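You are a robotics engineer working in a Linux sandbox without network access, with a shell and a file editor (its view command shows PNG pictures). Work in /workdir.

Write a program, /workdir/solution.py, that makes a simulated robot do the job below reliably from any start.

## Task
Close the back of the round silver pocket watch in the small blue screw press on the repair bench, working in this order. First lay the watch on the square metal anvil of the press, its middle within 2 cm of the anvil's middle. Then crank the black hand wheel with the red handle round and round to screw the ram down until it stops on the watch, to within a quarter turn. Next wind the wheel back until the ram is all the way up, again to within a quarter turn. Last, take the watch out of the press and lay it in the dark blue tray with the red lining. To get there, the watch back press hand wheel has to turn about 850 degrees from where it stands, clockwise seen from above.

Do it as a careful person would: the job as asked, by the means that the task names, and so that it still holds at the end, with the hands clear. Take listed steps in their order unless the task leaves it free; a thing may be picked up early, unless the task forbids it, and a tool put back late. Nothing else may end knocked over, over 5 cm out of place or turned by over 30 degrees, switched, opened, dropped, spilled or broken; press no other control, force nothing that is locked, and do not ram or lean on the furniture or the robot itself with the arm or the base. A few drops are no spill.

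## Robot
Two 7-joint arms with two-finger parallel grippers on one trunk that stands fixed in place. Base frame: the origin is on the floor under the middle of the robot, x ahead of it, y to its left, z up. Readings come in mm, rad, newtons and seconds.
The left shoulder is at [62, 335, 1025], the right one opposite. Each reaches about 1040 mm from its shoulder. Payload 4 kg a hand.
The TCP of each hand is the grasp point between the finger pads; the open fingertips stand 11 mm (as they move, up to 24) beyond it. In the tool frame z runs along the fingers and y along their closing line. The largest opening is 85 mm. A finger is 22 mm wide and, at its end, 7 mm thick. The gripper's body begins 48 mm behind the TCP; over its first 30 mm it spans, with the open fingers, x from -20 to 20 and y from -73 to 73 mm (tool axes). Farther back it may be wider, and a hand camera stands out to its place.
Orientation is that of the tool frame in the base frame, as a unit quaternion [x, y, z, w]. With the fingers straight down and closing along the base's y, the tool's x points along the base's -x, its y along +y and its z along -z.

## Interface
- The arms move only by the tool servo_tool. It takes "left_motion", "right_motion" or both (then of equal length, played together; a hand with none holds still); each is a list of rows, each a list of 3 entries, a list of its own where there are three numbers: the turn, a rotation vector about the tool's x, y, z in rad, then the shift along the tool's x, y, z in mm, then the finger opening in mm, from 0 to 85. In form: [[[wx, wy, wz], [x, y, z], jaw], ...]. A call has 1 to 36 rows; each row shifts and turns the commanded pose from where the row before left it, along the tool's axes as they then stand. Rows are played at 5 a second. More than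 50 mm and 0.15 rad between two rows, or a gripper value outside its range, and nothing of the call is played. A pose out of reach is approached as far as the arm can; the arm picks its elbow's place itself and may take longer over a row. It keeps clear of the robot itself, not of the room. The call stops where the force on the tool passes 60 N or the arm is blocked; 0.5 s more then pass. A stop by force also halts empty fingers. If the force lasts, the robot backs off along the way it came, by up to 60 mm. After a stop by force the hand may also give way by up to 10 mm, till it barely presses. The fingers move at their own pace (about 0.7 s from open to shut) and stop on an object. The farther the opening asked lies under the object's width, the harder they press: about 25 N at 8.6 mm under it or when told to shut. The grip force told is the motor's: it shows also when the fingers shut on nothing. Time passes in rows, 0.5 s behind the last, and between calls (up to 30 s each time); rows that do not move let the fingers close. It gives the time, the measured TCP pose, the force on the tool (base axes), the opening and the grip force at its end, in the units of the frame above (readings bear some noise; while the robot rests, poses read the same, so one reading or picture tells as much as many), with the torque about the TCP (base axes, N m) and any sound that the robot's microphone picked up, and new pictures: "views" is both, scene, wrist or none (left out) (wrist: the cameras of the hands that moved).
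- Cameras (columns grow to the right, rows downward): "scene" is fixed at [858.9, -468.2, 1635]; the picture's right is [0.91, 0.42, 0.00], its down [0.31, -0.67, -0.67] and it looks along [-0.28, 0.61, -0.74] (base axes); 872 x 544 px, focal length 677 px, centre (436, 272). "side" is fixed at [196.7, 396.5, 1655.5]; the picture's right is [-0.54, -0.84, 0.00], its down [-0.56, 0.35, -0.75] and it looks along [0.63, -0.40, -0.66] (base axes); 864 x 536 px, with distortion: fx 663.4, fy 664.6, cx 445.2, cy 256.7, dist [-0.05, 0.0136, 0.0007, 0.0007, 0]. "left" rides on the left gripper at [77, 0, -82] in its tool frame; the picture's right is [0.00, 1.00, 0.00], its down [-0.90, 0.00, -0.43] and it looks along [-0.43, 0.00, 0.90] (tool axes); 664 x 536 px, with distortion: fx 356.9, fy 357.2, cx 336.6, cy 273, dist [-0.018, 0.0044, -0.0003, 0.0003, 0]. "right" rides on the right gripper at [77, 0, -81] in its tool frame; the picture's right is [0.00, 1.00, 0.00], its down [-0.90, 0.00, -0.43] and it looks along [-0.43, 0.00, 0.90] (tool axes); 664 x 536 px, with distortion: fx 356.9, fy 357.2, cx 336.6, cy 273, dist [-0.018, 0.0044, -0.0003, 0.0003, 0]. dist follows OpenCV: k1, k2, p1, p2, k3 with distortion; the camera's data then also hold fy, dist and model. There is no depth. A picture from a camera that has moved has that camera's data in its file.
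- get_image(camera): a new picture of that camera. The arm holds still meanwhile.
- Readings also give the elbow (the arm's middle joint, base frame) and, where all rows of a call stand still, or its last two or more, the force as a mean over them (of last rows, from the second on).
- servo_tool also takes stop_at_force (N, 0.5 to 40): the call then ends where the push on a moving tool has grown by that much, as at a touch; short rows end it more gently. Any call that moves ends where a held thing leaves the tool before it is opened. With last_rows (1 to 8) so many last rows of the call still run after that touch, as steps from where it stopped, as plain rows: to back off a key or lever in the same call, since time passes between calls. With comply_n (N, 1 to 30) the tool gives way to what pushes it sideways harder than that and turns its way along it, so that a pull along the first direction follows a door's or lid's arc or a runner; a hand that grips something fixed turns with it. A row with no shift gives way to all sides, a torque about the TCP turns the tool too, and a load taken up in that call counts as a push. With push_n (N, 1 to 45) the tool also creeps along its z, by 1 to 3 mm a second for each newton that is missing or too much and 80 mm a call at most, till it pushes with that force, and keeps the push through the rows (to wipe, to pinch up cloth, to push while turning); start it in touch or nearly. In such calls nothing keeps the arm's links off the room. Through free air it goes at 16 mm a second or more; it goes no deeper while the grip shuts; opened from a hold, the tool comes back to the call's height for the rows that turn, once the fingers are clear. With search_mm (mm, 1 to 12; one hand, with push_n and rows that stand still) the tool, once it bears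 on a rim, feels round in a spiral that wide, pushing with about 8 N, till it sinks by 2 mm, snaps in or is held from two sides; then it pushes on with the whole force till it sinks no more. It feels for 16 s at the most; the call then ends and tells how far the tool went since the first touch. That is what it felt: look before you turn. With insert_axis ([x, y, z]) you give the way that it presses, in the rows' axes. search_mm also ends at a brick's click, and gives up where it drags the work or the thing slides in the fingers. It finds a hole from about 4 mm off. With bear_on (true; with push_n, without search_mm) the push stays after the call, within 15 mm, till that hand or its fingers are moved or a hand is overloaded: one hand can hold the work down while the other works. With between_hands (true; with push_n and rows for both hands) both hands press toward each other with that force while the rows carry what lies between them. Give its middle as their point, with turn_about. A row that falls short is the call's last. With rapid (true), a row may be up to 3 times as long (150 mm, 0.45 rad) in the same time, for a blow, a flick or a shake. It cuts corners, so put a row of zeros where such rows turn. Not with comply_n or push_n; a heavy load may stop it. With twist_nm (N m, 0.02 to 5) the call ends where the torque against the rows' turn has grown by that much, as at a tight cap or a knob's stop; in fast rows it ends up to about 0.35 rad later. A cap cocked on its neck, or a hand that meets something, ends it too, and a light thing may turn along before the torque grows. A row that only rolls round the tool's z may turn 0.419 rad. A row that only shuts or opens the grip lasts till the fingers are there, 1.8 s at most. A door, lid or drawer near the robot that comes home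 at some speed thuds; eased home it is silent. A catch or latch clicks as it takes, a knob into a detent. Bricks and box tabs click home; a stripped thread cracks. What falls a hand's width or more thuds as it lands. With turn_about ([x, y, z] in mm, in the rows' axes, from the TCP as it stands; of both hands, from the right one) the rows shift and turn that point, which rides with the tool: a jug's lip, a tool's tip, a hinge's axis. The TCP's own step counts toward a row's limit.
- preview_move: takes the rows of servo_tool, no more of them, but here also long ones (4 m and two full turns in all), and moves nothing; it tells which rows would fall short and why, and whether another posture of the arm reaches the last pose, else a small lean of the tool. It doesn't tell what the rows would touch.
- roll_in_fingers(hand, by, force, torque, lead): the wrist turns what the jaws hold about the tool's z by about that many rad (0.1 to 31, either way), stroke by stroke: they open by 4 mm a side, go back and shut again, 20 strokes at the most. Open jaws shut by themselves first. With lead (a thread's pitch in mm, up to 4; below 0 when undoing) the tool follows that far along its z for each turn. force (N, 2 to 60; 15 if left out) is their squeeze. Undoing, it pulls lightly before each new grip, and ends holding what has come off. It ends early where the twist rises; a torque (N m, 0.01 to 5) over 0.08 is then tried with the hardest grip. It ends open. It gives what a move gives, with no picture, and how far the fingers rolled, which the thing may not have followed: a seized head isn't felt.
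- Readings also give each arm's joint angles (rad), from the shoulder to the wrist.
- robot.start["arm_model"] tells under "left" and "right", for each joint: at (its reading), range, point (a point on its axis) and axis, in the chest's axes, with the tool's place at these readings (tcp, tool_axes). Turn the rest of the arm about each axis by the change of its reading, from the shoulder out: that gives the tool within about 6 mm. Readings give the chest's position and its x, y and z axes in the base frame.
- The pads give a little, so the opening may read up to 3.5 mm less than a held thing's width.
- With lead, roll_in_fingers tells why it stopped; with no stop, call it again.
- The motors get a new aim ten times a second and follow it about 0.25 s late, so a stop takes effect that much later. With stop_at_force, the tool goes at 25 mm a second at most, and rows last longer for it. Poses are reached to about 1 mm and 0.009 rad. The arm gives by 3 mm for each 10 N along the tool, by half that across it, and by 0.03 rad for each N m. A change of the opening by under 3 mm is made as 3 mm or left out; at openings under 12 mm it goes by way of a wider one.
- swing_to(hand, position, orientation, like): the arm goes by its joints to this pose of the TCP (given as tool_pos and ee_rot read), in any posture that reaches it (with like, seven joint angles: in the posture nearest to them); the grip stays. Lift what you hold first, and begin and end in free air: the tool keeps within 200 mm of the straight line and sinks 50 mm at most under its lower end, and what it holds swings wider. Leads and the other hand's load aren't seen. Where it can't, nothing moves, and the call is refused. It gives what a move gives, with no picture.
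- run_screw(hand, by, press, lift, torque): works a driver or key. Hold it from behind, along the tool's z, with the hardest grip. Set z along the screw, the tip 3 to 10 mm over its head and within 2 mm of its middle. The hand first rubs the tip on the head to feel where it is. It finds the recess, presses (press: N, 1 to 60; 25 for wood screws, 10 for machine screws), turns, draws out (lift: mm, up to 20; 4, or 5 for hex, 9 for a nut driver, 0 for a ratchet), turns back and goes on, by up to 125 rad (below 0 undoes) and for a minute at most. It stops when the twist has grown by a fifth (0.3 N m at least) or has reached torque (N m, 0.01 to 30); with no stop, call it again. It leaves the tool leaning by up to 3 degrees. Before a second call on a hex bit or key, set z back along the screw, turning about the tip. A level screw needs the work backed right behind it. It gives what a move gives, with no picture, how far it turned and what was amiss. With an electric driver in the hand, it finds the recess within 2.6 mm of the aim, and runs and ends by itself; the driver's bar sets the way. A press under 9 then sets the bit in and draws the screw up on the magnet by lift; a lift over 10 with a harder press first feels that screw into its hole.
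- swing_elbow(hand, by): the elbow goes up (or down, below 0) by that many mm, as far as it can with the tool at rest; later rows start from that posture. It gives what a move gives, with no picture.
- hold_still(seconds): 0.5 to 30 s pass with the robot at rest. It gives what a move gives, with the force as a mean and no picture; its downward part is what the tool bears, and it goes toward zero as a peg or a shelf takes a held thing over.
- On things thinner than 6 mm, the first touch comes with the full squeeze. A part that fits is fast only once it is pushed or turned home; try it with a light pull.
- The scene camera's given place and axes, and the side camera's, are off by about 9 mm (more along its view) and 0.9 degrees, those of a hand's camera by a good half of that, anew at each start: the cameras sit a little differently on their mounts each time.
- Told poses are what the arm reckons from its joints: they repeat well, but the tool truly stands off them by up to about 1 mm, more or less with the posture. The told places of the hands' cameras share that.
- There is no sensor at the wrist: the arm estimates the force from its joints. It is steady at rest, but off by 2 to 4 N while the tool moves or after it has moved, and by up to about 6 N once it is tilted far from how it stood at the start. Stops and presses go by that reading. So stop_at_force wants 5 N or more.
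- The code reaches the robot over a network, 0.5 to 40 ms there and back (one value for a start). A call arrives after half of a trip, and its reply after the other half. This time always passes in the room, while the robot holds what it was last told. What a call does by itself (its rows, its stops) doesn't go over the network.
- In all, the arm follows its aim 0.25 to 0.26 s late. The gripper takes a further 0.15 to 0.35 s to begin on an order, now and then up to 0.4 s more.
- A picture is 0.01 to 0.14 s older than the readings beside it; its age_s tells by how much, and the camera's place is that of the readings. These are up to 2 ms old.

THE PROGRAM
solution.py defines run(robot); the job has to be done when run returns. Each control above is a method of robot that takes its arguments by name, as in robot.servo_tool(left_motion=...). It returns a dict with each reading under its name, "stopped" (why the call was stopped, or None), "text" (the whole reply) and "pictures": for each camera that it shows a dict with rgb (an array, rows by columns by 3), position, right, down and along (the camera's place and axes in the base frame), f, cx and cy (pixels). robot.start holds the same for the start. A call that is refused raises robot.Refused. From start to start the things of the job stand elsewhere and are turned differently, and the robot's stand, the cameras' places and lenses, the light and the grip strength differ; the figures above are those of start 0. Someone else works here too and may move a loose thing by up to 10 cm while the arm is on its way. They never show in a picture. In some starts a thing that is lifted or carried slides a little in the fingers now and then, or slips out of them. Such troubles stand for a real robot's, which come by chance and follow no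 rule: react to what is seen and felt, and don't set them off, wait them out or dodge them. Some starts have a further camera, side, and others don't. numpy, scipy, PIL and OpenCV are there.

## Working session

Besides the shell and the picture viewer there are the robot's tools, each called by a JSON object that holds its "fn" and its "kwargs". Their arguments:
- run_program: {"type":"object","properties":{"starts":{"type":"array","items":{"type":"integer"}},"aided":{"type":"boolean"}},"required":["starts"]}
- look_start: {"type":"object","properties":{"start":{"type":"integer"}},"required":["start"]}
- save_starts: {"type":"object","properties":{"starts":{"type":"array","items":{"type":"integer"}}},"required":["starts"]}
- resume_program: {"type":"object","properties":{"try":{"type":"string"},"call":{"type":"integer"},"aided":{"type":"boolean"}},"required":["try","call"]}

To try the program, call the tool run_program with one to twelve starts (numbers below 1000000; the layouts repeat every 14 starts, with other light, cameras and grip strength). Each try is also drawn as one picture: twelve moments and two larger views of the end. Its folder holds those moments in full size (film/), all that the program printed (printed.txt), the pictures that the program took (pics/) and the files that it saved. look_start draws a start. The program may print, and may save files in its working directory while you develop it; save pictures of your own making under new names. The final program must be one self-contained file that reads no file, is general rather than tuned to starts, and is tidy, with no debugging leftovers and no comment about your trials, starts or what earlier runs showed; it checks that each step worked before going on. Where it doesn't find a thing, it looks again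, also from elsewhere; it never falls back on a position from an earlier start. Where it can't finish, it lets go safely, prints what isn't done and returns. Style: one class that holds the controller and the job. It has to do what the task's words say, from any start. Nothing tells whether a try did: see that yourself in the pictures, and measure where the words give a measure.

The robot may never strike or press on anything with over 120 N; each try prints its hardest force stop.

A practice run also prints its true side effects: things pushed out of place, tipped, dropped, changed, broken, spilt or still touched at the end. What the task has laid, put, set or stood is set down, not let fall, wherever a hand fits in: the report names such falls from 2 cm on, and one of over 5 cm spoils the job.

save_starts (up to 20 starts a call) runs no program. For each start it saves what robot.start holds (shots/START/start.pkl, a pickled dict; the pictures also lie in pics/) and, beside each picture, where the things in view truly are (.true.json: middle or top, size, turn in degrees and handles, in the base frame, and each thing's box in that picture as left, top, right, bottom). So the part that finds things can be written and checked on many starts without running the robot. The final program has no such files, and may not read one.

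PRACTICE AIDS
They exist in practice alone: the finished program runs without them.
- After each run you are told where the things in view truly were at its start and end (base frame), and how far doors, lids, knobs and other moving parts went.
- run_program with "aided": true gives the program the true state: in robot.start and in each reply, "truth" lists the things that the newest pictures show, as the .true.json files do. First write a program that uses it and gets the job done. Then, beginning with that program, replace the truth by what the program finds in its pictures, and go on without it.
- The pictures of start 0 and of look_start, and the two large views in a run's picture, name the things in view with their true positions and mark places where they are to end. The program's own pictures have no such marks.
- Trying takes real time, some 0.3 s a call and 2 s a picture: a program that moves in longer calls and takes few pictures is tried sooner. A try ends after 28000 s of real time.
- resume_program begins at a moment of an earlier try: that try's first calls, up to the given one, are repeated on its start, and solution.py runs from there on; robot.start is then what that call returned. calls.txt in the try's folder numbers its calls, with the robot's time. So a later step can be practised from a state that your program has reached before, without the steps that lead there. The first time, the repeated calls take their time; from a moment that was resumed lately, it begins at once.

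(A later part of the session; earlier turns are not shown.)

{"fn": "run_program", "kwargs": {"starts": [115,116,117,118,119,120,121,122,123,124,125,126]}}

```text
start 115: the program ran to its end; ended at 187 s after 107 calls; force stops 0; side effects: none; picture: runs/016_start115/film.png
truly, at the start (base frame, mm): pocket watch middle [791.0, -68.0, 847.0], turned 50.0 degrees; watch press anvil top [921.0, -141.0, 869.0], turned -136.0 degrees; watch back press hand wheel middle [925.0, -145.0, 1031.0], turned to 180.0 degrees (shut 0.0, open 1300.0); finished repairs tray top [696.0, -182.0, 845.0], turned 76.0 degrees; pendant middle [360.0, -368.0, 848.0], turned 104.0 degrees; solder reel middle [497.0, -294.0, 853.0], turned 44.0 degrees; gift plaque middle [585.0, -83.0, 845.0], turned -136.0 degrees; gift plaque middle [506.0, -160.0, 845.0], turned -136.0 degrees; pendant middle [295.0, -431.0, 848.0], turned 44.0 degrees
truly, at the end (base frame, mm): pocket watch middle [917.0, -141.0, 875.0], turned 63.0 degrees; watch press anvil top [921.0, -141.0, 869.0], turned -136.0 degrees; watch back press hand wheel middle [926.0, -145.0, 1031.0], turned to 890.6 degrees (shut 0.0, open 1300.0); finished repairs tray top [696.0, -182.0, 845.0], turned 76.0 degrees; engraving pen switch middle [759.0, -328.0, 1011.0], slid to -0.0 (shut 0.0, open 2.0); engraving pen middle [758.0, -329.0, 929.0], turned -136.0 degrees; solder reel middle [497.0, -294.0, 853.0], turned 44.0 degrees; gift plaque middle [506.0, -160.0, 845.0], turned -136.0 degrees; watch box middle [888.0, -407.0, 1306.0], turned -133.0 degrees; watch box lid middle [888.0, -407.0, 1331.0], turned to -0.0 degrees (shut 0.0, open 105.0); finished repairs tray middle [696.0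, -182.0, 851.0], turned 76.0 degrees; gift plaque middle [585.0, -83.0, 845.0], turned -136.0 degrees; soldering iron middle [594.0, -586.0, 963.0], turned 44.0 degrees; soldering station switch middle [619.0, -476.0, 868.0], slid to -0.0 (shut 0.0, open 2.0); watch box middle [964.0, -325.0, 1306.0], turned -135.0 degrees; pendant middle [360.0, -368.0, 848.0], turned 104.0 degrees
truly, parts that move: watch back press hand wheel turns from 0 (shut) to 1300 (open) degrees: 180 at the start, 178.1 to 1054.6 on the way, 890.6 at the end; engraving pen switch slides from 0 (shut) to 2 (open) mm: -0 at the start, -0 to -0 on the way, -0 at the end; watch box lid turns from 0 (shut) to 105 (open) degrees: -0 at the start, -0 to -0 on the way, -0 at the end; soldering station switch slides from 0 (shut) to 2 (open) mm: -0 at the start, -0 to -0 on the way, -0 at the end; watch box lid turns from 0 (shut) to 105 (open) degrees: -0 at the start, -0 to -0 on the way, -0 at the end; watch box lid turns from 0 (shut) to 105 (open) degrees: -0 at the start, -0 to -0 on the way, -0 at the end; anklet bells drawer slides from 0 (shut) to 115 (open) mm: 0 at the start, 0 to 0 on the way, 0 at the end; jump rings drawer slides from 0 (shut) to 115 (open) mm: 0 at the start, 0 to 0 on the way, 0 at the end
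Done: lay the watch on the anvil
The ram stopped after 875 degrees clockwise.
Done: screw the ram down onto the watch
Stopped: the wheel sticks after 164 degrees. Not done: wind the ram all the way up; lay the watch in the tray
cpu 9

start 116: the program ran to its end; ended at 230 s after 126 calls; force stops 0; side effects: none; picture: runs/016_start116/film.png
truly, at the start (base frame, mm): pocket watch middle [811.0, 123.0, 852.0], turned 139.0 degrees; watch press anvil top [834.0, 256.0, 874.0], turned -96.0 degrees; watch back press hand wheel middle [840.0, 255.0, 1036.0], turned to 180.0 degrees (shut 0.0, open 1300.0); finished repairs tray top [729.0, -101.0, 850.0], turned -2.0 degrees; gift plaque middle [550.0, -162.0, 850.0], turned -96.0 degrees; gift plaque middle [561.0, -53.0, 850.0], turned -96.0 degrees; pocket watch middle [603.0, 255.0, 852.0], turned -91.0 degrees; pocket watch middle [593.0, 155.0, 852.0], turned -91.0 degrees; pendant middle [548.0, -278.0, 853.0], turned 144.0 degrees; solder reel middle [629.0, -271.0, 858.0], turned 84.0 degrees
truly, at the end (base frame, mm): pocket watch middle [732.0, -103.0, 856.0], turned 103.0 degrees; watch press anvil top [834.0, 256.0, 874.0], turned -96.0 degrees; watch back press hand wheel middle [829.0, 256.0, 1036.0], turned to 0.1 degrees (shut 0.0, open 1300.0); finished repairs tray top [729.0, -101.0, 850.0], turned -2.0 degrees; pendant middle [539.0, -367.0, 853.0], turned 84.0 degrees; pocket watch middle [603.0, 255.0, 852.0], turned -91.0 degrees; pendant middle [548.0, -278.0, 853.0], turned 144.0 degrees; locket middle [520.0, -456.0, 853.0], turned 64.0 degrees; watch back press ram middle [834.0, 256.0, 947.0], slid to 0.0 (shut 0.0, open 36.0); pocket watch middle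 [593.0, 155.0, 852.0], turned -91.0 degrees; torch cell middle [609.0, 510.0, 871.0], turned -96.0 degrees; gift plaque middle [550.0, -162.0, 850.0], turned -96.0 degrees; cell tester probe arm middle [808.0, 540.0, 977.0], turned to 95.0 degrees (shut -2.0, open 95.0); solder reel middle [629.0, -271.0, 858.0], turned 84.0 degrees; rinsing bowl middle [528.0, -567.0, 871.0], turned 84.0 degrees; watch box middle [994.0, 248.0, 1311.0], turned -97.0 degrees
truly, parts that move: watch back press hand wheel turns from 0 (shut) to 1300 (open) degrees: 180 at the start, 0 to 1055.6 on the way, 0.1 at the end; watch back press ram slides from 0 (shut) to 36 (open) mm: 5 at the start, 0 to 29.3 on the way, 0 at the end; engraving pen switch slides from 0 (shut) to 2 (open) mm: -0 at the start, -0 to -0 on the way, -0 at the end; cell tester probe arm turns from -2 (shut) to 95 (open) degrees: 95 at the start, 95 to 95 on the way, 95 at the end; watch box lid turns from 0 (shut) to 105 (open) degrees: -0 at the start, -0 to -0 on the way, -0 at the end; demagnetiser key slides from 0 (shut) to 2 (open) mm: -0 at the start, -0 to -0 on the way, -0 at the end; watch box lid turns from 0 (shut) to 105 (open) degrees: -0 at the start, -0 to -0 on the way, -0 at the end; watch box lid turns from 0 (shut) to 105 (open) degrees: -0 at the start, -0 to -0 on the way, -0 at the end
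Done: lay the watch on the anvil
The ram stopped after 877 degrees clockwise.
Done: screw the ram down onto the watch
The ram reached its top after 1057 degrees back.
Done: wind the ram all the way up
Done: lay the watch in the tray
cpu 12

start 117: the program ran to its end; ended at 226 s after 123 calls; force stops 0; side effects: none; picture: runs/016_start117/film.png
truly, at the start (base frame, mm): pocket watch middle [779.0, -143.0, 866.0], turned 59.0 degrees; watch press anvil top [833.0, 96.0, 887.0], turned -88.0 degrees; watch back press hand wheel middle [839.0, 96.0, 1050.0], turned to 180.0 degrees (shut 0.0, open 1300.0); finished repairs tray top [723.0, -302.0, 863.0], turned 92.0 degrees; pocket watch middle [605.0, 60.0, 866.0], turned -83.0 degrees; torch cell middle [573.0, 315.0, 884.0], turned -88.0 degrees; gift plaque middle [608.0, -250.0, 863.0], turned -88.0 degrees; pocket watch middle [609.0, -40.0, 866.0], turned -83.0 degrees; torch cell middle [571.0, 365.0, 884.0], turned -88.0 degrees
truly, at the end (base frame, mm): pocket watch middle [720.0, -302.0, 870.0], turned 39.0 degrees; watch press anvil top [833.0, 96.0, 887.0], turned -88.0 degrees; watch back press hand wheel middle [828.0, 96.0, 1050.0], turned to 0.0 degrees (shut 0.0, open 1300.0); finished repairs tray top [723.0, -302.0, 863.0], turned 92.0 degrees; torch cell middle [573.0, 315.0, 884.0], turned -88.0 degrees; pocket watch middle [605.0, 60.0, 866.0], turned -83.0 degrees; cell tester probe arm middle [766.0, 373.0, 991.0], turned to 95.0 degrees (shut -2.0, open 95.0); torch cell middle [571.0, 365.0, 884.0], turned -88.0 degrees; watch back press ram middle [833.0, 96.0, 960.0], slid to 0.0 (shut 0.0, open 36.0); gift plaque middle [613.0, -360.0,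 863.0], turned -88.0 degrees; torch cell middle [569.0, 415.0, 884.0], turned -88.0 degrees; gift plaque middle [608.0, -250.0, 863.0], turned -88.0 degrees; pocket watch middle [609.0, -40.0, 866.0], turned -83.0 degrees; cell tester middle [706.0, 371.0, 898.0], turned -88.0 degrees; pendant middle [628.0, -474.0, 866.0], turned 152.0 degrees; demagnetiser key middle [831.0, 266.0, 903.0], slid to -0.0 (shut 0.0, open 2.0)
truly, parts that move: watch back press hand wheel turns from 0 (shut) to 1300 (open) degrees: 180 at the start, -0 to 1055.6 on the way, 0 at the end; watch back press ram slides from 0 (shut) to 36 (open) mm: 5 at the start, 0 to 29.3 on the way, 0 at the end; cell tester probe arm turns from -2 (shut) to 95 (open) degrees: 95 at the start, 95 to 95 on the way, 95 at the end; demagnetiser key slides from 0 (shut) to 2 (open) mm: -0 at the start, -0 to -0 on the way, -0 at the end; bulb tester key slides from 0 (shut) to 2 (open) mm: -0 at the start, -0 to -0 on the way, -0 at the end; engraving pen switch slides from 0 (shut) to 2 (open) mm: -0 at the start, -0 to -0 on the way, -0 at the end; soldering station switch slides from 0 (shut) to 2 (open) mm: -0 at the start, -0 to -0 on the way, -0 at the end; repair bench second upper drawer slides from 0 (shut) to 340 (open) mm: 0 at the start, 0 to 0 on the way, 0 at the end
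Done: lay the watch on the anvil
The ram stopped after 875 degrees clockwise.
Done: screw the ram down onto the watch
The ram reached its top after 1056 degrees back.
Done: wind the ram all the way up
Done: lay the watch in the tray
cpu 11

start 118: the program ran to its end; ended at 246 s after 131 calls; force stops 0; side effects: none; picture: runs/016_start118/film.png
truly, at the start (base frame, mm): pocket watch middle [790.0, -67.0, 848.0], turned 169.0 degrees; watch press anvil top [878.0, 7.0, 870.0], turned -85.0 degrees; watch back press hand wheel middle [883.0, 7.0, 1032.0], turned to 180.0 degrees (shut 0.0, open 1300.0); finished repairs tray top [781.0, -208.0, 846.0], turned 146.0 degrees; torch cell middle [607.0, 212.0, 867.0], turned -85.0 degrees; torch cell middle [603.0, 262.0, 867.0], turned -85.0 degrees; gift plaque middle [663.0, -265.0, 846.0], turned -85.0 degrees; torch cell middle [598.0, 312.0, 867.0], turned -85.0 degrees; pocket watch middle [643.0, 45.0, 848.0], turned -80.0 degrees; pocket watch middle [653.0, -55.0, 848.0], turned -80.0 degrees; gift plaque middle [673.0, -374.0, 846.0], turned -85.0 degrees
truly, at the end (base frame, mm): pocket watch middle [783.0, -208.0, 852.0], turned -171.0 degrees; watch press anvil top [878.0, 7.0, 870.0], turned -85.0 degrees; watch back press hand wheel middle [873.0, 6.0, 1032.0], turned to 1.4 degrees (shut 0.0, open 1300.0); finished repairs tray top [781.0, -208.0, 846.0], turned 146.0 degrees; torch cell middle [607.0, 212.0, 867.0], turned -85.0 degrees; torch cell middle [603.0, 262.0, 867.0], turned -85.0 degrees; cell tester probe arm middle [797.0, 280.0, 973.0], turned to 95.0 degrees (shut -2.0, open 95.0); torch cell middle [598.0, 312.0, 867.0], turned -85.0 degrees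; pocket watch middle [643.0, 45.0, 848.0], turned -80.0 degrees; light bulb middle [589.0, 441.0, 902.0], turned 95.0 degrees; cell tester middle [737.0, 275.0, 881.0], turned -85.0 degrees; light bulb middle [662.0, 448.0, 902.0], turned 95.0 degrees
truly, parts that move: watch back press hand wheel turns from 0 (shut) to 1300 (open) degrees: 180 at the start, -0 to 1055.2 on the way, 1.4 at the end; cell tester probe arm turns from -2 (shut) to 95 (open) degrees: 95 at the start, 95 to 95 on the way, 95 at the end; watch back press ram slides from 0 (shut) to 36 (open) mm: 5 at the start, 0 to 29.3 on the way, 0 at the end; demagnetiser key slides from 0 (shut) to 2 (open) mm: -0 at the start, -0 to -0 on the way, -0 at the end; bulb tester key slides from 0 (shut) to 2 (open) mm: -0 at the start, -0 to -0 on the way, -0 at the end; engraving pen switch slides from 0 (shut) to 2 (open) mm: -0 at the start, -0 to -0 on the way, -0 at the end; cell charger go key slides from 0 (shut) to 2 (open) mm: -0 at the start, -0 to -0 on the way, -0 at the end; repair bench second upper drawer slides from 0 (shut) to 340 (open) mm: 0 at the start, 0 to 0 on the way, 0 at the end
Done: lay the watch on the anvil
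The ram stopped after 873 degrees clockwise.
Done: screw the ram down onto the watch
The ram reached its top after 1055 degrees back.
Done: wind the ram all the way up
Done: lay the watch in the tray
cpu 12

start 119: the program ran to its end; ended at 231 s after 125 calls; force stops 0; side effects: none; picture: runs/016_start119/film.png
truly, at the start (base frame, mm): pocket watch middle [769.0, 342.0, 859.0], turned -131.0 degrees; watch press anvil top [831.0, 434.0, 881.0], turned -95.0 degrees; watch back press hand wheel middle [836.0, 434.0, 1043.0], turned to 180.0 degrees (shut 0.0, open 1300.0); finished repairs tray top [667.0, 160.0, 857.0], turned 88.0 degrees; pocket watch middle [591.0, 331.0, 859.0], turned -90.0 degrees; pocket watch middle [600.0, 431.0, 859.0], turned -90.0 degrees; gift plaque middle [552.0, 14.0, 857.0], turned -95.0 degrees; pendant middle [551.0, -103.0, 860.0], turned 145.0 degrees; gift plaque middle [562.0, 123.0, 857.0], turned -95.0 degrees; pendant middle [543.0, -192.0, 860.0], turned 85.0 degrees
truly, at the end (base frame, mm): pocket watch middle [666.0, 164.0, 863.0], turned -139.0 degrees; watch press anvil top [831.0, 434.0, 881.0], turned -95.0 degrees; watch back press hand wheel middle [826.0, 435.0, 1043.0], turned to 0.2 degrees (shut 0.0, open 1300.0); finished repairs tray top [667.0, 160.0, 857.0], turned 88.0 degrees; rinsing bowl middle [535.0, -393.0, 878.0], turned 85.0 degrees; pocket watch middle [591.0, 331.0, 859.0], turned -90.0 degrees; pocket watch middle [600.0, 431.0, 859.0], turned -90.0 degrees; locket middle [525.0, -281.0, 860.0], turned 65.0 degrees; engraving pen switch middle [829.0, 187.0, 1023.0], slid to -0.0 (shut 0.0, open 2.0); watch back press ram middle [831.0, 434.0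, 954.0], slid to 0.0 (shut 0.0, open 36.0); pendant middle [543.0, -192.0, 860.0], turned 85.0 degrees; engraving pen middle [828.0, 185.0, 941.0], turned -95.0 degrees; tongs middle [456.0, -602.0, 868.0], turned 90.0 degrees; finished repairs tray middle [667.0, 160.0, 863.0], turned 88.0 degrees; watch box middle [982.0, 322.0, 1318.0], turned -95.0 degrees; gift plaque middle [562.0, 123.0, 857.0], turned -95.0 degrees
truly, parts that move: watch back press hand wheel turns from 0 (shut) to 1300 (open) degrees: 180 at the start, -0 to 1057.4 on the way, 0.2 at the end; watch back press ram slides from 0 (shut) to 36 (open) mm: 5 at the start, 0 to 29.4 on the way, 0 at the end; engraving pen switch slides from 0 (shut) to 2 (open) mm: -0 at the start, -0 to -0 on the way, -0 at the end; watch box lid turns from 0 (shut) to 105 (open) degrees: -0 at the start, -0 to -0 on the way, -0 at the end; watch box lid turns from 0 (shut) to 105 (open) degrees: -0 at the start, -0 to -0 on the way, -0 at the end; cell tester probe arm turns from -2 (shut) to 95 (open) degrees: 95 at the start, 95 to 95 on the way, 95 at the end; demagnetiser key slides from 0 (shut) to 2 (open) mm: -0 at the start, -0 to -0 on the way, -0 at the end; repair bench second upper drawer slides from 0 (shut) to 340 (open) mm: 0 at the start, 0 to 0 on the way, 0 at the end
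Done: lay the watch on the anvil
The ram stopped after 874 degrees clockwise.
Done: screw the ram down onto the watch
The ram reached its top after 1055 degrees back.
Done: wind the ram all the way up
Done: lay the watch in the tray
cpu 11

start 120: the program ran to its end; ended at 187 s after 107 calls; force stops 0; side effects: none; picture: runs/016_start120/film.png
truly, at the start (base frame, mm): pocket watch middle [781.0, -155.0, 852.0], turned 119.0 degrees; watch press anvil top [933.0, -269.0, 874.0], turned -142.0 degrees; watch back press hand wheel middle [936.0, -273.0, 1036.0], turned to 180.0 degrees (shut 0.0, open 1300.0); finished repairs tray top [656.0, -311.0, 850.0], turned -15.0 degrees; pendant middle [350.0, -433.0, 853.0], turned 98.0 degrees; solder reel middle [497.0, -377.0, 858.0], turned 38.0 degrees; gift plaque middle [521.0, -245.0, 850.0], turned -142.0 degrees; pendant middle [279.0, -488.0, 853.0], turned 38.0 degrees
truly, at the end (base frame, mm): pocket watch middle [928.0, -267.0, 880.0], turned 94.0 degrees; watch press anvil top [933.0, -269.0, 874.0], turned -142.0 degrees; watch back press hand wheel middle [937.0, -272.0, 1036.0], turned to 882.8 degrees (shut 0.0, open 1300.0); finished repairs tray top [656.0, -311.0, 850.0], turned -15.0 degrees; engraving pen switch middle [751.0, -436.0, 1016.0], slid to -0.0 (shut 0.0, open 2.0); engraving pen middle [750.0, -437.0, 934.0], turned -142.0 degrees; gift plaque middle [521.0, -245.0, 850.0], turned -142.0 degrees; solder reel middle [497.0, -377.0, 858.0], turned 38.0 degrees; finished repairs tray middle [656.0, -311.0, 856.0], turned -15.0 degrees; gift plaque middle [607.0, -177.0, 850.0], turned -142.0 degrees; watch box middle [871.0, -529.0, 1311.0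], turned -140.0 degrees; watch box lid middle [871.0, -529.0, 1336.0], turned to -0.0 degrees (shut 0.0, open 105.0); soldering iron middle [559.0, -676.0, 968.0], turned 38.0 degrees; soldering station switch middle [596.0, -568.0, 873.0], slid to -0.0 (shut 0.0, open 2.0); pendant middle [350.0, -433.0, 853.0], turned 98.0 degrees; watch box middle [955.0, -456.0, 1311.0], turned -142.0 degrees
truly, parts that move: watch back press hand wheel turns from 0 (shut) to 1300 (open) degrees: 180 at the start, 180 to 1054.5 on the way, 882.8 at the end; engraving pen switch slides from 0 (shut) to 2 (open) mm: -0 at the start, -0 to -0 on the way, -0 at the end; soldering station switch slides from 0 (shut) to 2 (open) mm: -0 at the start, -0 to -0 on the way, -0 at the end; watch box lid turns from 0 (shut) to 105 (open) degrees: -0 at the start, -0 to -0 on the way, -0 at the end; watch box lid turns from 0 (shut) to 105 (open) degrees: -0 at the start, -0 to -0 on the way, -0 at the end; watch box lid turns from 0 (shut) to 105 (open) degrees: -0 at the start, -0 to -0 on the way, -0 at the end; watch back press ram slides from 0 (shut) to 36 (open) mm: 5 at the start, 5 to 29.3 on the way, 24.5 at the end; demagnetiser key slides from 0 (shut) to 2 (open) mm: -0 at the start, -0 to -0 on the way, -0 at the end
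Done: lay the watch on the anvil
The ram stopped after 874 degrees clockwise.
Done: screw the ram down onto the watch
Stopped: the wheel sticks after 173 degrees. Not done: wind the ram all the way up; lay the watch in the tray
cpu 9

start 121: the program ran to its end; ended at 261 s after 150 calls; force stops 0; side effects: none; picture: runs/016_start121/film.png
truly, at the start (base frame, mm): pocket watch middle [792.0, -95.0, 848.0], turned 87.0 degrees; watch press anvil top [910.0, -209.0, 870.0], turned -134.0 degrees; watch back press hand wheel middle [914.0, -213.0, 1032.0], turned to 180.0 degrees (shut 0.0, open 1300.0); finished repairs tray top [700.0, -265.0, 846.0], turned -69.0 degrees; gift plaque middle [568.0, -220.0, 846.0], turned -134.0 degrees; solder reel middle [564.0, -354.0, 854.0], turned 46.0 degrees; pendant middle [357.0, -455.0, 849.0], turned 106.0 degrees; engraving pen switch middle [754.0, -401.0, 1012.0], slid to -0.0 (shut 0.0, open 2.0); pendant middle [294.0, -520.0, 849.0], turned 46.0 degrees; gift plaque middle [644.0, -140.0, 846.0], turned -134.0 degrees
truly, at the end (base frame, mm): pocket watch middle [701.0, -264.0, 852.0], turned 84.0 degrees; watch press anvil top [910.0, -209.0, 870.0], turned -134.0 degrees; watch back press hand wheel middle [906.0, -205.0, 1032.0], turned to 0.0 degrees (shut 0.0, open 1300.0); finished repairs tray top [700.0, -265.0, 846.0], turned -69.0 degrees; engraving pen switch middle [754.0, -401.0, 1012.0], slid to -0.0 (shut 0.0, open 2.0); engraving pen middle [753.0, -402.0, 930.0], turned -134.0 degrees; gift plaque middle [568.0, -220.0, 846.0], turned -134.0 degrees; solder reel middle [564.0, -354.0, 854.0], turned 46.0 degrees; finished repairs tray middle [700.0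, -265.0, 852.0], turned -69.0 degrees; gift plaque middle [644.0, -140.0, 846.0], turned -134.0 degrees; watch box middle [886.0, -476.0, 1307.0], turned -131.0 degrees; watch box lid middle [886.0, -476.0, 1332.0], turned to -0.0 degrees (shut 0.0, open 105.0); watch box middle [958.0, -391.0, 1307.0], turned -133.0 degrees; watch box lid middle [958.0, -391.0, 1332.0], turned to -0.0 degrees (shut 0.0, open 105.0)
truly, parts that move: watch back press hand wheel turns from 0 (shut) to 1300 (open) degrees: 180 at the start, 0 to 1054.4 on the way, 0 at the end; engraving pen switch slides from 0 (shut) to 2 (open) mm: -0 at the start, -0 to -0 on the way, -0 at the end; watch box lid turns from 0 (shut) to 105 (open) degrees: -0 at the start, -0 to -0 on the way, -0 at the end; watch box lid turns from 0 (shut) to 105 (open) degrees: -0 at the start, -0 to -0 on the way, -0 at the end; watch back press ram slides from 0 (shut) to 36 (open) mm: 5 at the start, 0 to 29.3 on the way, 0 at the end; watch box lid turns from 0 (shut) to 105 (open) degrees: -0 at the start, -0 to -0 on the way, -0 at the end; soldering station switch slides from 0 (shut) to 2 (open) mm: -0 at the start, -0 to -0 on the way, -0 at the end; demagnetiser key slides from 0 (shut) to 2 (open) mm: -0 at the start, -0 to -0 on the way, -0 at the end
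Done: lay the watch on the anvil
The ram stopped after 872 degrees clockwise.
Done: screw the ram down onto the watch
The ram reached its top after 1052 degrees back.
Done: wind the ram all the way up
Done: lay the watch in the tray
cpu 12

start 122: the program ran to its end; ended at 228 s after 126 calls; force stops 0; side effects: none; picture: runs/016_start122/film.png
truly, at the start (base frame, mm): pocket watch middle [765.0, 207.0, 849.0], turned -64.0 degrees; watch press anvil top [850.0, 247.0, 871.0], turned -91.0 degrees; watch back press hand wheel middle [855.0, 247.0, 1033.0], turned to 180.0 degrees (shut 0.0, open 1300.0); finished repairs tray top [734.0, -97.0, 847.0], turned 1.0 degrees; pocket watch middle [619.0, 214.0, 849.0], turned -86.0 degrees; pocket watch middle [621.0, 314.0, 849.0], turned -86.0 degrees; gift plaque middle [604.0, -106.0, 847.0], turned -91.0 degrees; gift plaque middle [605.0, 4.0, 847.0], turned -91.0 degrees
truly, at the end (base frame, mm): pocket watch middle [732.0, -100.0, 853.0], turned -98.0 degrees; watch press anvil top [850.0, 247.0, 871.0], turned -91.0 degrees; watch back press hand wheel middle [844.0, 247.0, 1033.0], turned to 0.2 degrees (shut 0.0, open 1300.0); finished repairs tray top [734.0, -97.0, 847.0], turned 1.0 degrees; pocket watch middle [621.0, 314.0, 849.0], turned -86.0 degrees; pocket watch middle [619.0, 214.0, 849.0], turned -86.0 degrees; watch back press ram middle [850.0, 247.0, 944.0], slid to 0.0 (shut 0.0, open 36.0); torch cell middle [604.0, 481.0, 868.0], turned -91.0 degrees; pendant middle [610.0, -309.0, 850.0], turned 149.0 degrees; cell tester probe arm middle [800.0, 528.0, 974.0], turned to 95.0 degrees (shut -2.0, open 95.0); pendant middle [608.0, -399.0, 850.0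], turned 89.0 degrees; torch cell middle [605.0, 531.0, 868.0], turned -91.0 degrees; locket middle [597.0, -489.0, 850.0], turned 69.0 degrees
truly, parts that move: watch back press hand wheel turns from 0 (shut) to 1300 (open) degrees: 180 at the start, 0 to 1055.5 on the way, 0.2 at the end; watch back press ram slides from 0 (shut) to 36 (open) mm: 5 at the start, 0 to 29.3 on the way, 0 at the end; cell tester probe arm turns from -2 (shut) to 95 (open) degrees: 95 at the start, 95 to 95 on the way, 95 at the end; watch box lid turns from 0 (shut) to 105 (open) degrees: -0 at the start, -0 to -0 on the way, -0 at the end; demagnetiser key slides from 0 (shut) to 2 (open) mm: -0 at the start, -0 to -0 on the way, -0 at the end; engraving pen switch slides from 0 (shut) to 2 (open) mm: -0 at the start, -0 to -0 on the way, -0 at the end; repair bench second upper drawer slides from 0 (shut) to 340 (open) mm: 0 at the start, 0 to 0 on the way, 0 at the end; watch box lid turns from 0 (shut) to 105 (open) degrees: -0 at the start, -0 to -0 on the way, -0 at the end
Done: lay the watch on the anvil
The ram stopped after 873 degrees clockwise.
Done: screw the ram down onto the watch
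The ram reached its top after 1055 degrees back.
Done: wind the ram all the way up
Done: lay the watch in the tray
cpu 12

start 123: the program ran to its end; ended at 222 s after 128 calls; force stops 0; side effects: none; picture: runs/016_start123/film.png
truly, at the start (base frame, mm): pocket watch middle [710.0, 97.0, 863.0], turned 83.0 degrees; watch press anvil top [848.0, 8.0, 885.0], turned -86.0 degrees; watch back press hand wheel middle [853.0, 8.0, 1047.0], turned to 180.0 degrees (shut 0.0, open 1300.0); finished repairs tray top [751.0, -173.0, 861.0], turned 31.0 degrees; torch cell middle [582.0, 219.0, 882.0], turned -86.0 degrees; torch cell middle [579.0, 269.0, 882.0], turned -86.0 degrees; pocket watch middle [608.0, 134.0, 863.0], turned -81.0 degrees; torch cell middle [575.0, 319.0, 882.0], turned -86.0 degrees
truly, at the end (base frame, mm): pocket watch middle [754.0, -172.0, 867.0], turned 72.0 degrees; watch press anvil top [848.0, 8.0, 885.0], turned -86.0 degrees; watch back press hand wheel middle [842.0, 7.0, 1047.0], turned to 0.0 degrees (shut 0.0, open 1300.0); finished repairs tray top [751.0, -173.0, 861.0], turned 31.0 degrees; pocket watch middle [608.0, 134.0, 863.0], turned -81.0 degrees; cell tester probe arm middle [773.0, 283.0, 988.0], turned to 95.0 degrees (shut -2.0, open 95.0); pocket watch middle [615.0, 34.0, 863.0], turned -81.0 degrees; cell tester middle [713.0, 279.0, 896.0], turned -86.0 degrees; gift plaque middle [628.0, -286.0, 861.0], turned -86.0 degrees; light bulb middle [569.0, 449.0, 917.0], turned 94.0 degrees; watch back press ram middle [848.0, 8.0, 957.0], slid to 0.0 (shut 0.0, open 36.0); light bulb middle [643.0, 454.0, 917.0], turned 94.0 degrees; gift plaque middle [620.0, -176.0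, 861.0], turned -86.0 degrees
truly, parts that move: watch back press hand wheel turns from 0 (shut) to 1300 (open) degrees: 180 at the start, 0 to 1055.2 on the way, 0 at the end; cell tester probe arm turns from -2 (shut) to 95 (open) degrees: 95 at the start, 95 to 95 on the way, 95 at the end; watch back press ram slides from 0 (shut) to 36 (open) mm: 5 at the start, 0 to 29.3 on the way, 0 at the end; demagnetiser key slides from 0 (shut) to 2 (open) mm: -0 at the start, -0 to -0 on the way, -0 at the end; bulb tester key slides from 0 (shut) to 2 (open) mm: -0 at the start, -0 to -0 on the way, -0 at the end; cell charger go key slides from 0 (shut) to 2 (open) mm: -0 at the start, -0 to -0 on the way, -0 at the end; repair bench first drawer slides from 0 (shut) to 340 (open) mm: 0 at the start, 0 to 0 on the way, 0 at the end; engraving pen switch slides from 0 (shut) to 2 (open) mm: -0 at the start, -0 to -0 on the way, -0 at the end
Done: lay the watch on the anvil
The ram stopped after 876 degrees clockwise.
Done: screw the ram down onto the watch
The ram reached its top after 1055 degrees back.
Done: wind the ram all the way up
Done: lay the watch in the tray
cpu 12

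start 124: the program ran to its end; ended at 235 s after 136 calls; force stops 0; side effects: none; picture: runs/016_start124/film.png
truly, at the start (base frame, mm): pocket watch middle [775.0, -31.0, 864.0], turned -40.0 degrees; watch press anvil top [941.0, 0.0, 886.0], turned -129.0 degrees; watch back press hand wheel middle [945.0, -4.0, 1048.0], turned to 180.0 degrees (shut 0.0, open 1300.0); finished repairs tray top [652.0, -200.0, 862.0], turned -46.0 degrees; gift plaque middle [471.0, -199.0, 862.0], turned -129.0 degrees; pendant middle [410.0, -290.0, 865.0], turned 111.0 degrees; gift plaque middle [540.0, -114.0, 862.0], turned -129.0 degrees; pendant middle [353.0, -360.0, 865.0], turned 51.0 degrees; solder reel middle [478.0, -334.0, 870.0], turned 51.0 degrees; locket middle [289.0, -424.0, 865.0], turned 31.0 degrees
truly, at the end (base frame, mm): pocket watch middle [650.0, -200.0, 868.0], turned -68.0 degrees; watch press anvil top [941.0, 0.0, 886.0], turned -129.0 degrees; watch back press hand wheel middle [937.0, 3.0, 1048.0], turned to 0.3 degrees (shut 0.0, open 1300.0); finished repairs tray top [652.0, -200.0, 862.0], turned -46.0 degrees; engraving pen switch middle [802.0, -204.0, 1028.0], slid to -0.0 (shut 0.0, open 2.0); gift plaque middle [540.0, -114.0, 862.0], turned -129.0 degrees; gift plaque middle [471.0, -199.0, 862.0], turned -129.0 degrees; finished repairs tray middle [652.0, -200.0, 868.0], turned -46.0 degrees; engraving pen middle [800.0, -206.0, 946.0], turned -129.0 degrees; pendant middle [410.0, -290.0, 865.0], turned 111.0 degrees; solder reel middle [478.0, -334.0, 870.0], turned 51.0 degrees; pocket watch middle [680.0, 43.0, 864.0], turned -124.0 degrees; soldering iron middle [668.0, -480.0, 980.0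], turned 51.0 degrees; soldering station switch middle [679.0, -367.0, 885.0], slid to -0.0 (shut 0.0, open 2.0)
truly, parts that move: watch back press hand wheel turns from 0 (shut) to 1300 (open) degrees: 180 at the start, -0 to 1055.3 on the way, 0.3 at the end; engraving pen switch slides from 0 (shut) to 2 (open) mm: -0 at the start, -0 to -0 on the way, -0 at the end; soldering station switch slides from 0 (shut) to 2 (open) mm: -0 at the start, -0 to -0 on the way, -0 at the end; watch box lid turns from 0 (shut) to 105 (open) degrees: -0 at the start, -0 to -0 on the way, -0 at the end; anklet bells drawer slides from 0 (shut) to 115 (open) mm: 0 at the start, 0 to 0 on the way, 0 at the end; watch back press ram slides from 0 (shut) to 36 (open) mm: 5 at the start, 0 to 29.3 on the way, 0 at the end; end caps drawer slides from 0 (shut) to 115 (open) mm: 0 at the start, 0 to 0 on the way, 0 at the end; demagnetiser key slides from 0 (shut) to 2 (open) mm: -0 at the start, -0 to -0 on the way, -0 at the end
Done: lay the watch on the anvil
The ram stopped after 877 degrees clockwise.
Done: screw the ram down onto the watch
The ram reached its top after 1055 degrees back.
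Done: wind the ram all the way up
Done: lay the watch in the tray
cpu 12

start 125: the program ran to its end; ended at 252 s after 142 calls; force stops 0; side effects: none; picture: runs/016_start125/film.png
truly, at the start (base frame, mm): pocket watch middle [712.0, -179.0, 861.0], turned 105.0 degrees; watch press anvil top [945.0, -132.0, 883.0], turned -134.0 degrees; watch back press hand wheel middle [949.0, -136.0, 1045.0], turned to 180.0 degrees (shut 0.0, open 1300.0); finished repairs tray top [607.0, -371.0, 859.0], turned 148.0 degrees; gift plaque middle [450.0, -296.0, 859.0], turned -134.0 degrees; pendant middle [389.0, -373.0, 862.0], turned 106.0 degrees; gift plaque middle [526.0, -218.0, 859.0], turned -134.0 degrees; solder reel middle [444.0, -431.0, 867.0], turned 46.0 degrees; pendant middle [326.0, -437.0, 862.0], turned 46.0 degrees; pocket watch middle [680.0, -74.0, 861.0], turned -129.0 degrees; finished repairs tray middle [607.0, -371.0, 865.0], turned 148.0 degrees; locket middle [256.0, -495.0, 862.0], turned 26.0 degrees; pocket watch middle [750.0, -3.0, 861.0], turned -129.0 degrees; engraving pen switch middle [787.0, -322.0, 1025.0], slid to -0.0 (shut 0.0, open 2.0); soldering iron middle [629.0, -585.0, 977.0], turned 46.0 degrees; soldering iron lead middle [562.0, -575.0, 926.0]
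truly, at the end (base frame, mm): pocket watch middle [610.0, -374.0, 865.0], turned 88.0 degrees; watch press anvil top [945.0, -132.0, 883.0], turned -134.0 degrees; watch back press hand wheel middle [941.0, -128.0, 1045.0], turned to 0.0 degrees (shut 0.0, open 1300.0); finished repairs tray top [607.0, -371.0, 859.0], turned 148.0 degrees; engraving pen switch middle [787.0, -322.0, 1025.0], slid to -0.0 (shut 0.0, open 2.0); engraving pen middle [786.0, -324.0, 943.0], turned -134.0 degrees; gift plaque middle [526.0, -218.0, 859.0], turned -134.0 degrees; gift plaque middle [450.0, -296.0, 859.0], turned -134.0 degrees; finished repairs tray middle [607.0, -371.0, 865.0], turned 148.0 degrees; watch box middle [918.0, -399.0, 1320.0], turned -132.0 degrees; watch box lid middle [918.0, -399.0, 1345.0], turned to -0.0 degrees (shut 0.0, open 105.0); soldering iron middle [629.0, -585.0, 977.0], turned 46.0 degrees; pocket watch middle [680.0, -74.0, 861.0], turned -129.0 degrees; solder reel middle [444.0, -431.0, 867.0], turned 46.0 degrees; pendant middle [389.0, -373.0, 862.0], turned 106.0 degrees; soldering station switch middle [651.0, -474.0, 882.0], slid to -0.0 (shut 0.0, open 2.0)
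truly, parts that move: watch back press hand wheel turns from 0 (shut) to 1300 (open) degrees: 180 at the start, 0 to 1055.4 on the way, 0 at the end; engraving pen switch slides from 0 (shut) to 2 (open) mm: -0 at the start, -0 to -0 on the way, -0 at the end; soldering station switch slides from 0 (shut) to 2 (open) mm: -0 at the start, -0 to -0 on the way, -0 at the end; watch box lid turns from 0 (shut) to 105 (open) degrees: -0 at the start, -0 to -0 on the way, -0 at the end; watch box lid turns from 0 (shut) to 105 (open) degrees: -0 at the start, -0 to -0 on the way, -0 at the end; watch box lid turns from 0 (shut) to 105 (open) degrees: -0 at the start, -0 to -0 on the way, -0 at the end; watch back press ram slides from 0 (shut) to 36 (open) mm: 5 at the start, 0 to 29.3 on the way, 0 at the end; demagnetiser key slides from 0 (shut) to 2 (open) mm: -0 at the start, -0 to -0 on the way, -0 at the end
Done: lay the watch on the anvil
The ram stopped after 875 degrees clockwise.
Done: screw the ram down onto the watch
The ram reached its top after 1055 degrees back.
Done: wind the ram all the way up
Done: lay the watch in the tray
cpu 15

start 126: the program ran to its end; ended at 247 s after 149 calls; force stops 0; side effects: none; picture: runs/016_start126/film.png
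truly, at the start (base frame, mm): pocket watch middle [894.0, 74.0, 866.0], turned -129.0 degrees; watch press anvil top [955.0, -45.0, 888.0], turned -129.0 degrees; watch back press hand wheel middle [960.0, -48.0, 1050.0], turned to 180.0 degrees (shut 0.0, open 1300.0); finished repairs tray top [754.0, -121.0, 864.0], turned 55.0 degrees; pendant middle [425.0, -337.0, 867.0], turned 111.0 degrees; gift plaque middle [600.0, -157.0, 864.0], turned -129.0 degrees; pendant middle [369.0, -407.0, 867.0], turned 51.0 degrees; solder reel middle [608.0, -292.0, 872.0], turned 51.0 degrees
truly, at the end (base frame, mm): pocket watch middle [758.0, -120.0, 870.0], turned -136.0 degrees; watch press anvil top [955.0, -45.0, 888.0], turned -129.0 degrees; watch back press hand wheel middle [951.0, -41.0, 1050.0], turned to 0.0 degrees (shut 0.0, open 1300.0); finished repairs tray top [754.0, -121.0, 864.0], turned 55.0 degrees; engraving pen switch middle [816.0, -249.0, 1030.0], slid to -0.0 (shut 0.0, open 2.0); gift plaque middle [600.0, -157.0, 864.0], turned -129.0 degrees; solder reel middle [608.0, -292.0, 872.0], turned 51.0 degrees; engraving pen middle [815.0, -251.0, 948.0], turned -129.0 degrees; gift plaque middle [669.0, -71.0, 864.0], turned -129.0 degrees; pendant middle [425.0, -337.0, 867.0], turned 111.0 degrees; finished repairs tray middle [754.0, -121.0, 870.0], turned 55.0 degrees; soldering iron middle [684.0, -526.0, 982.0], turned 51.0 degrees; soldering station switch middle [695.0, -413.0, 887.0], slid to -0.0 (shut 0.0, open 2.0); pendant middle [369.0, -407.0, 867.0], turned 51.0 degrees
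truly, parts that move: watch back press hand wheel turns from 0 (shut) to 1300 (open) degrees: 180 at the start, -0 to 1055 on the way, 0 at the end; engraving pen switch slides from 0 (shut) to 2 (open) mm: -0 at the start, -0 to -0 on the way, -0 at the end; soldering station switch slides from 0 (shut) to 2 (open) mm: -0 at the start, -0 to -0 on the way, -0 at the end; watch box lid turns from 0 (shut) to 105 (open) degrees: -0 at the start, -0 to -0 on the way, -0 at the end; watch back press ram slides from 0 (shut) to 36 (open) mm: 5 at the start, 0 to 29.3 on the way, 0 at the end; demagnetiser key slides from 0 (shut) to 2 (open) mm: -0 at the start, -0 to -0 on the way, -0 at the end; cell tester probe arm turns from -2 (shut) to 95 (open) degrees: 95 at the start, 95 to 95 on the way, 95 at the end; repair bench first drawer slides from 0 (shut) to 340 (open) mm: 0 at the start, 0 to 0 on the way, 0 at the end
Done: lay the watch on the anvil
The ram stopped after 874 degrees clockwise.
Done: screw the ram down onto the watch
The ram reached its top after 1055 degrees back.
Done: wind the ram all the way up
Done: lay the watch in the tray
cpu 13
```

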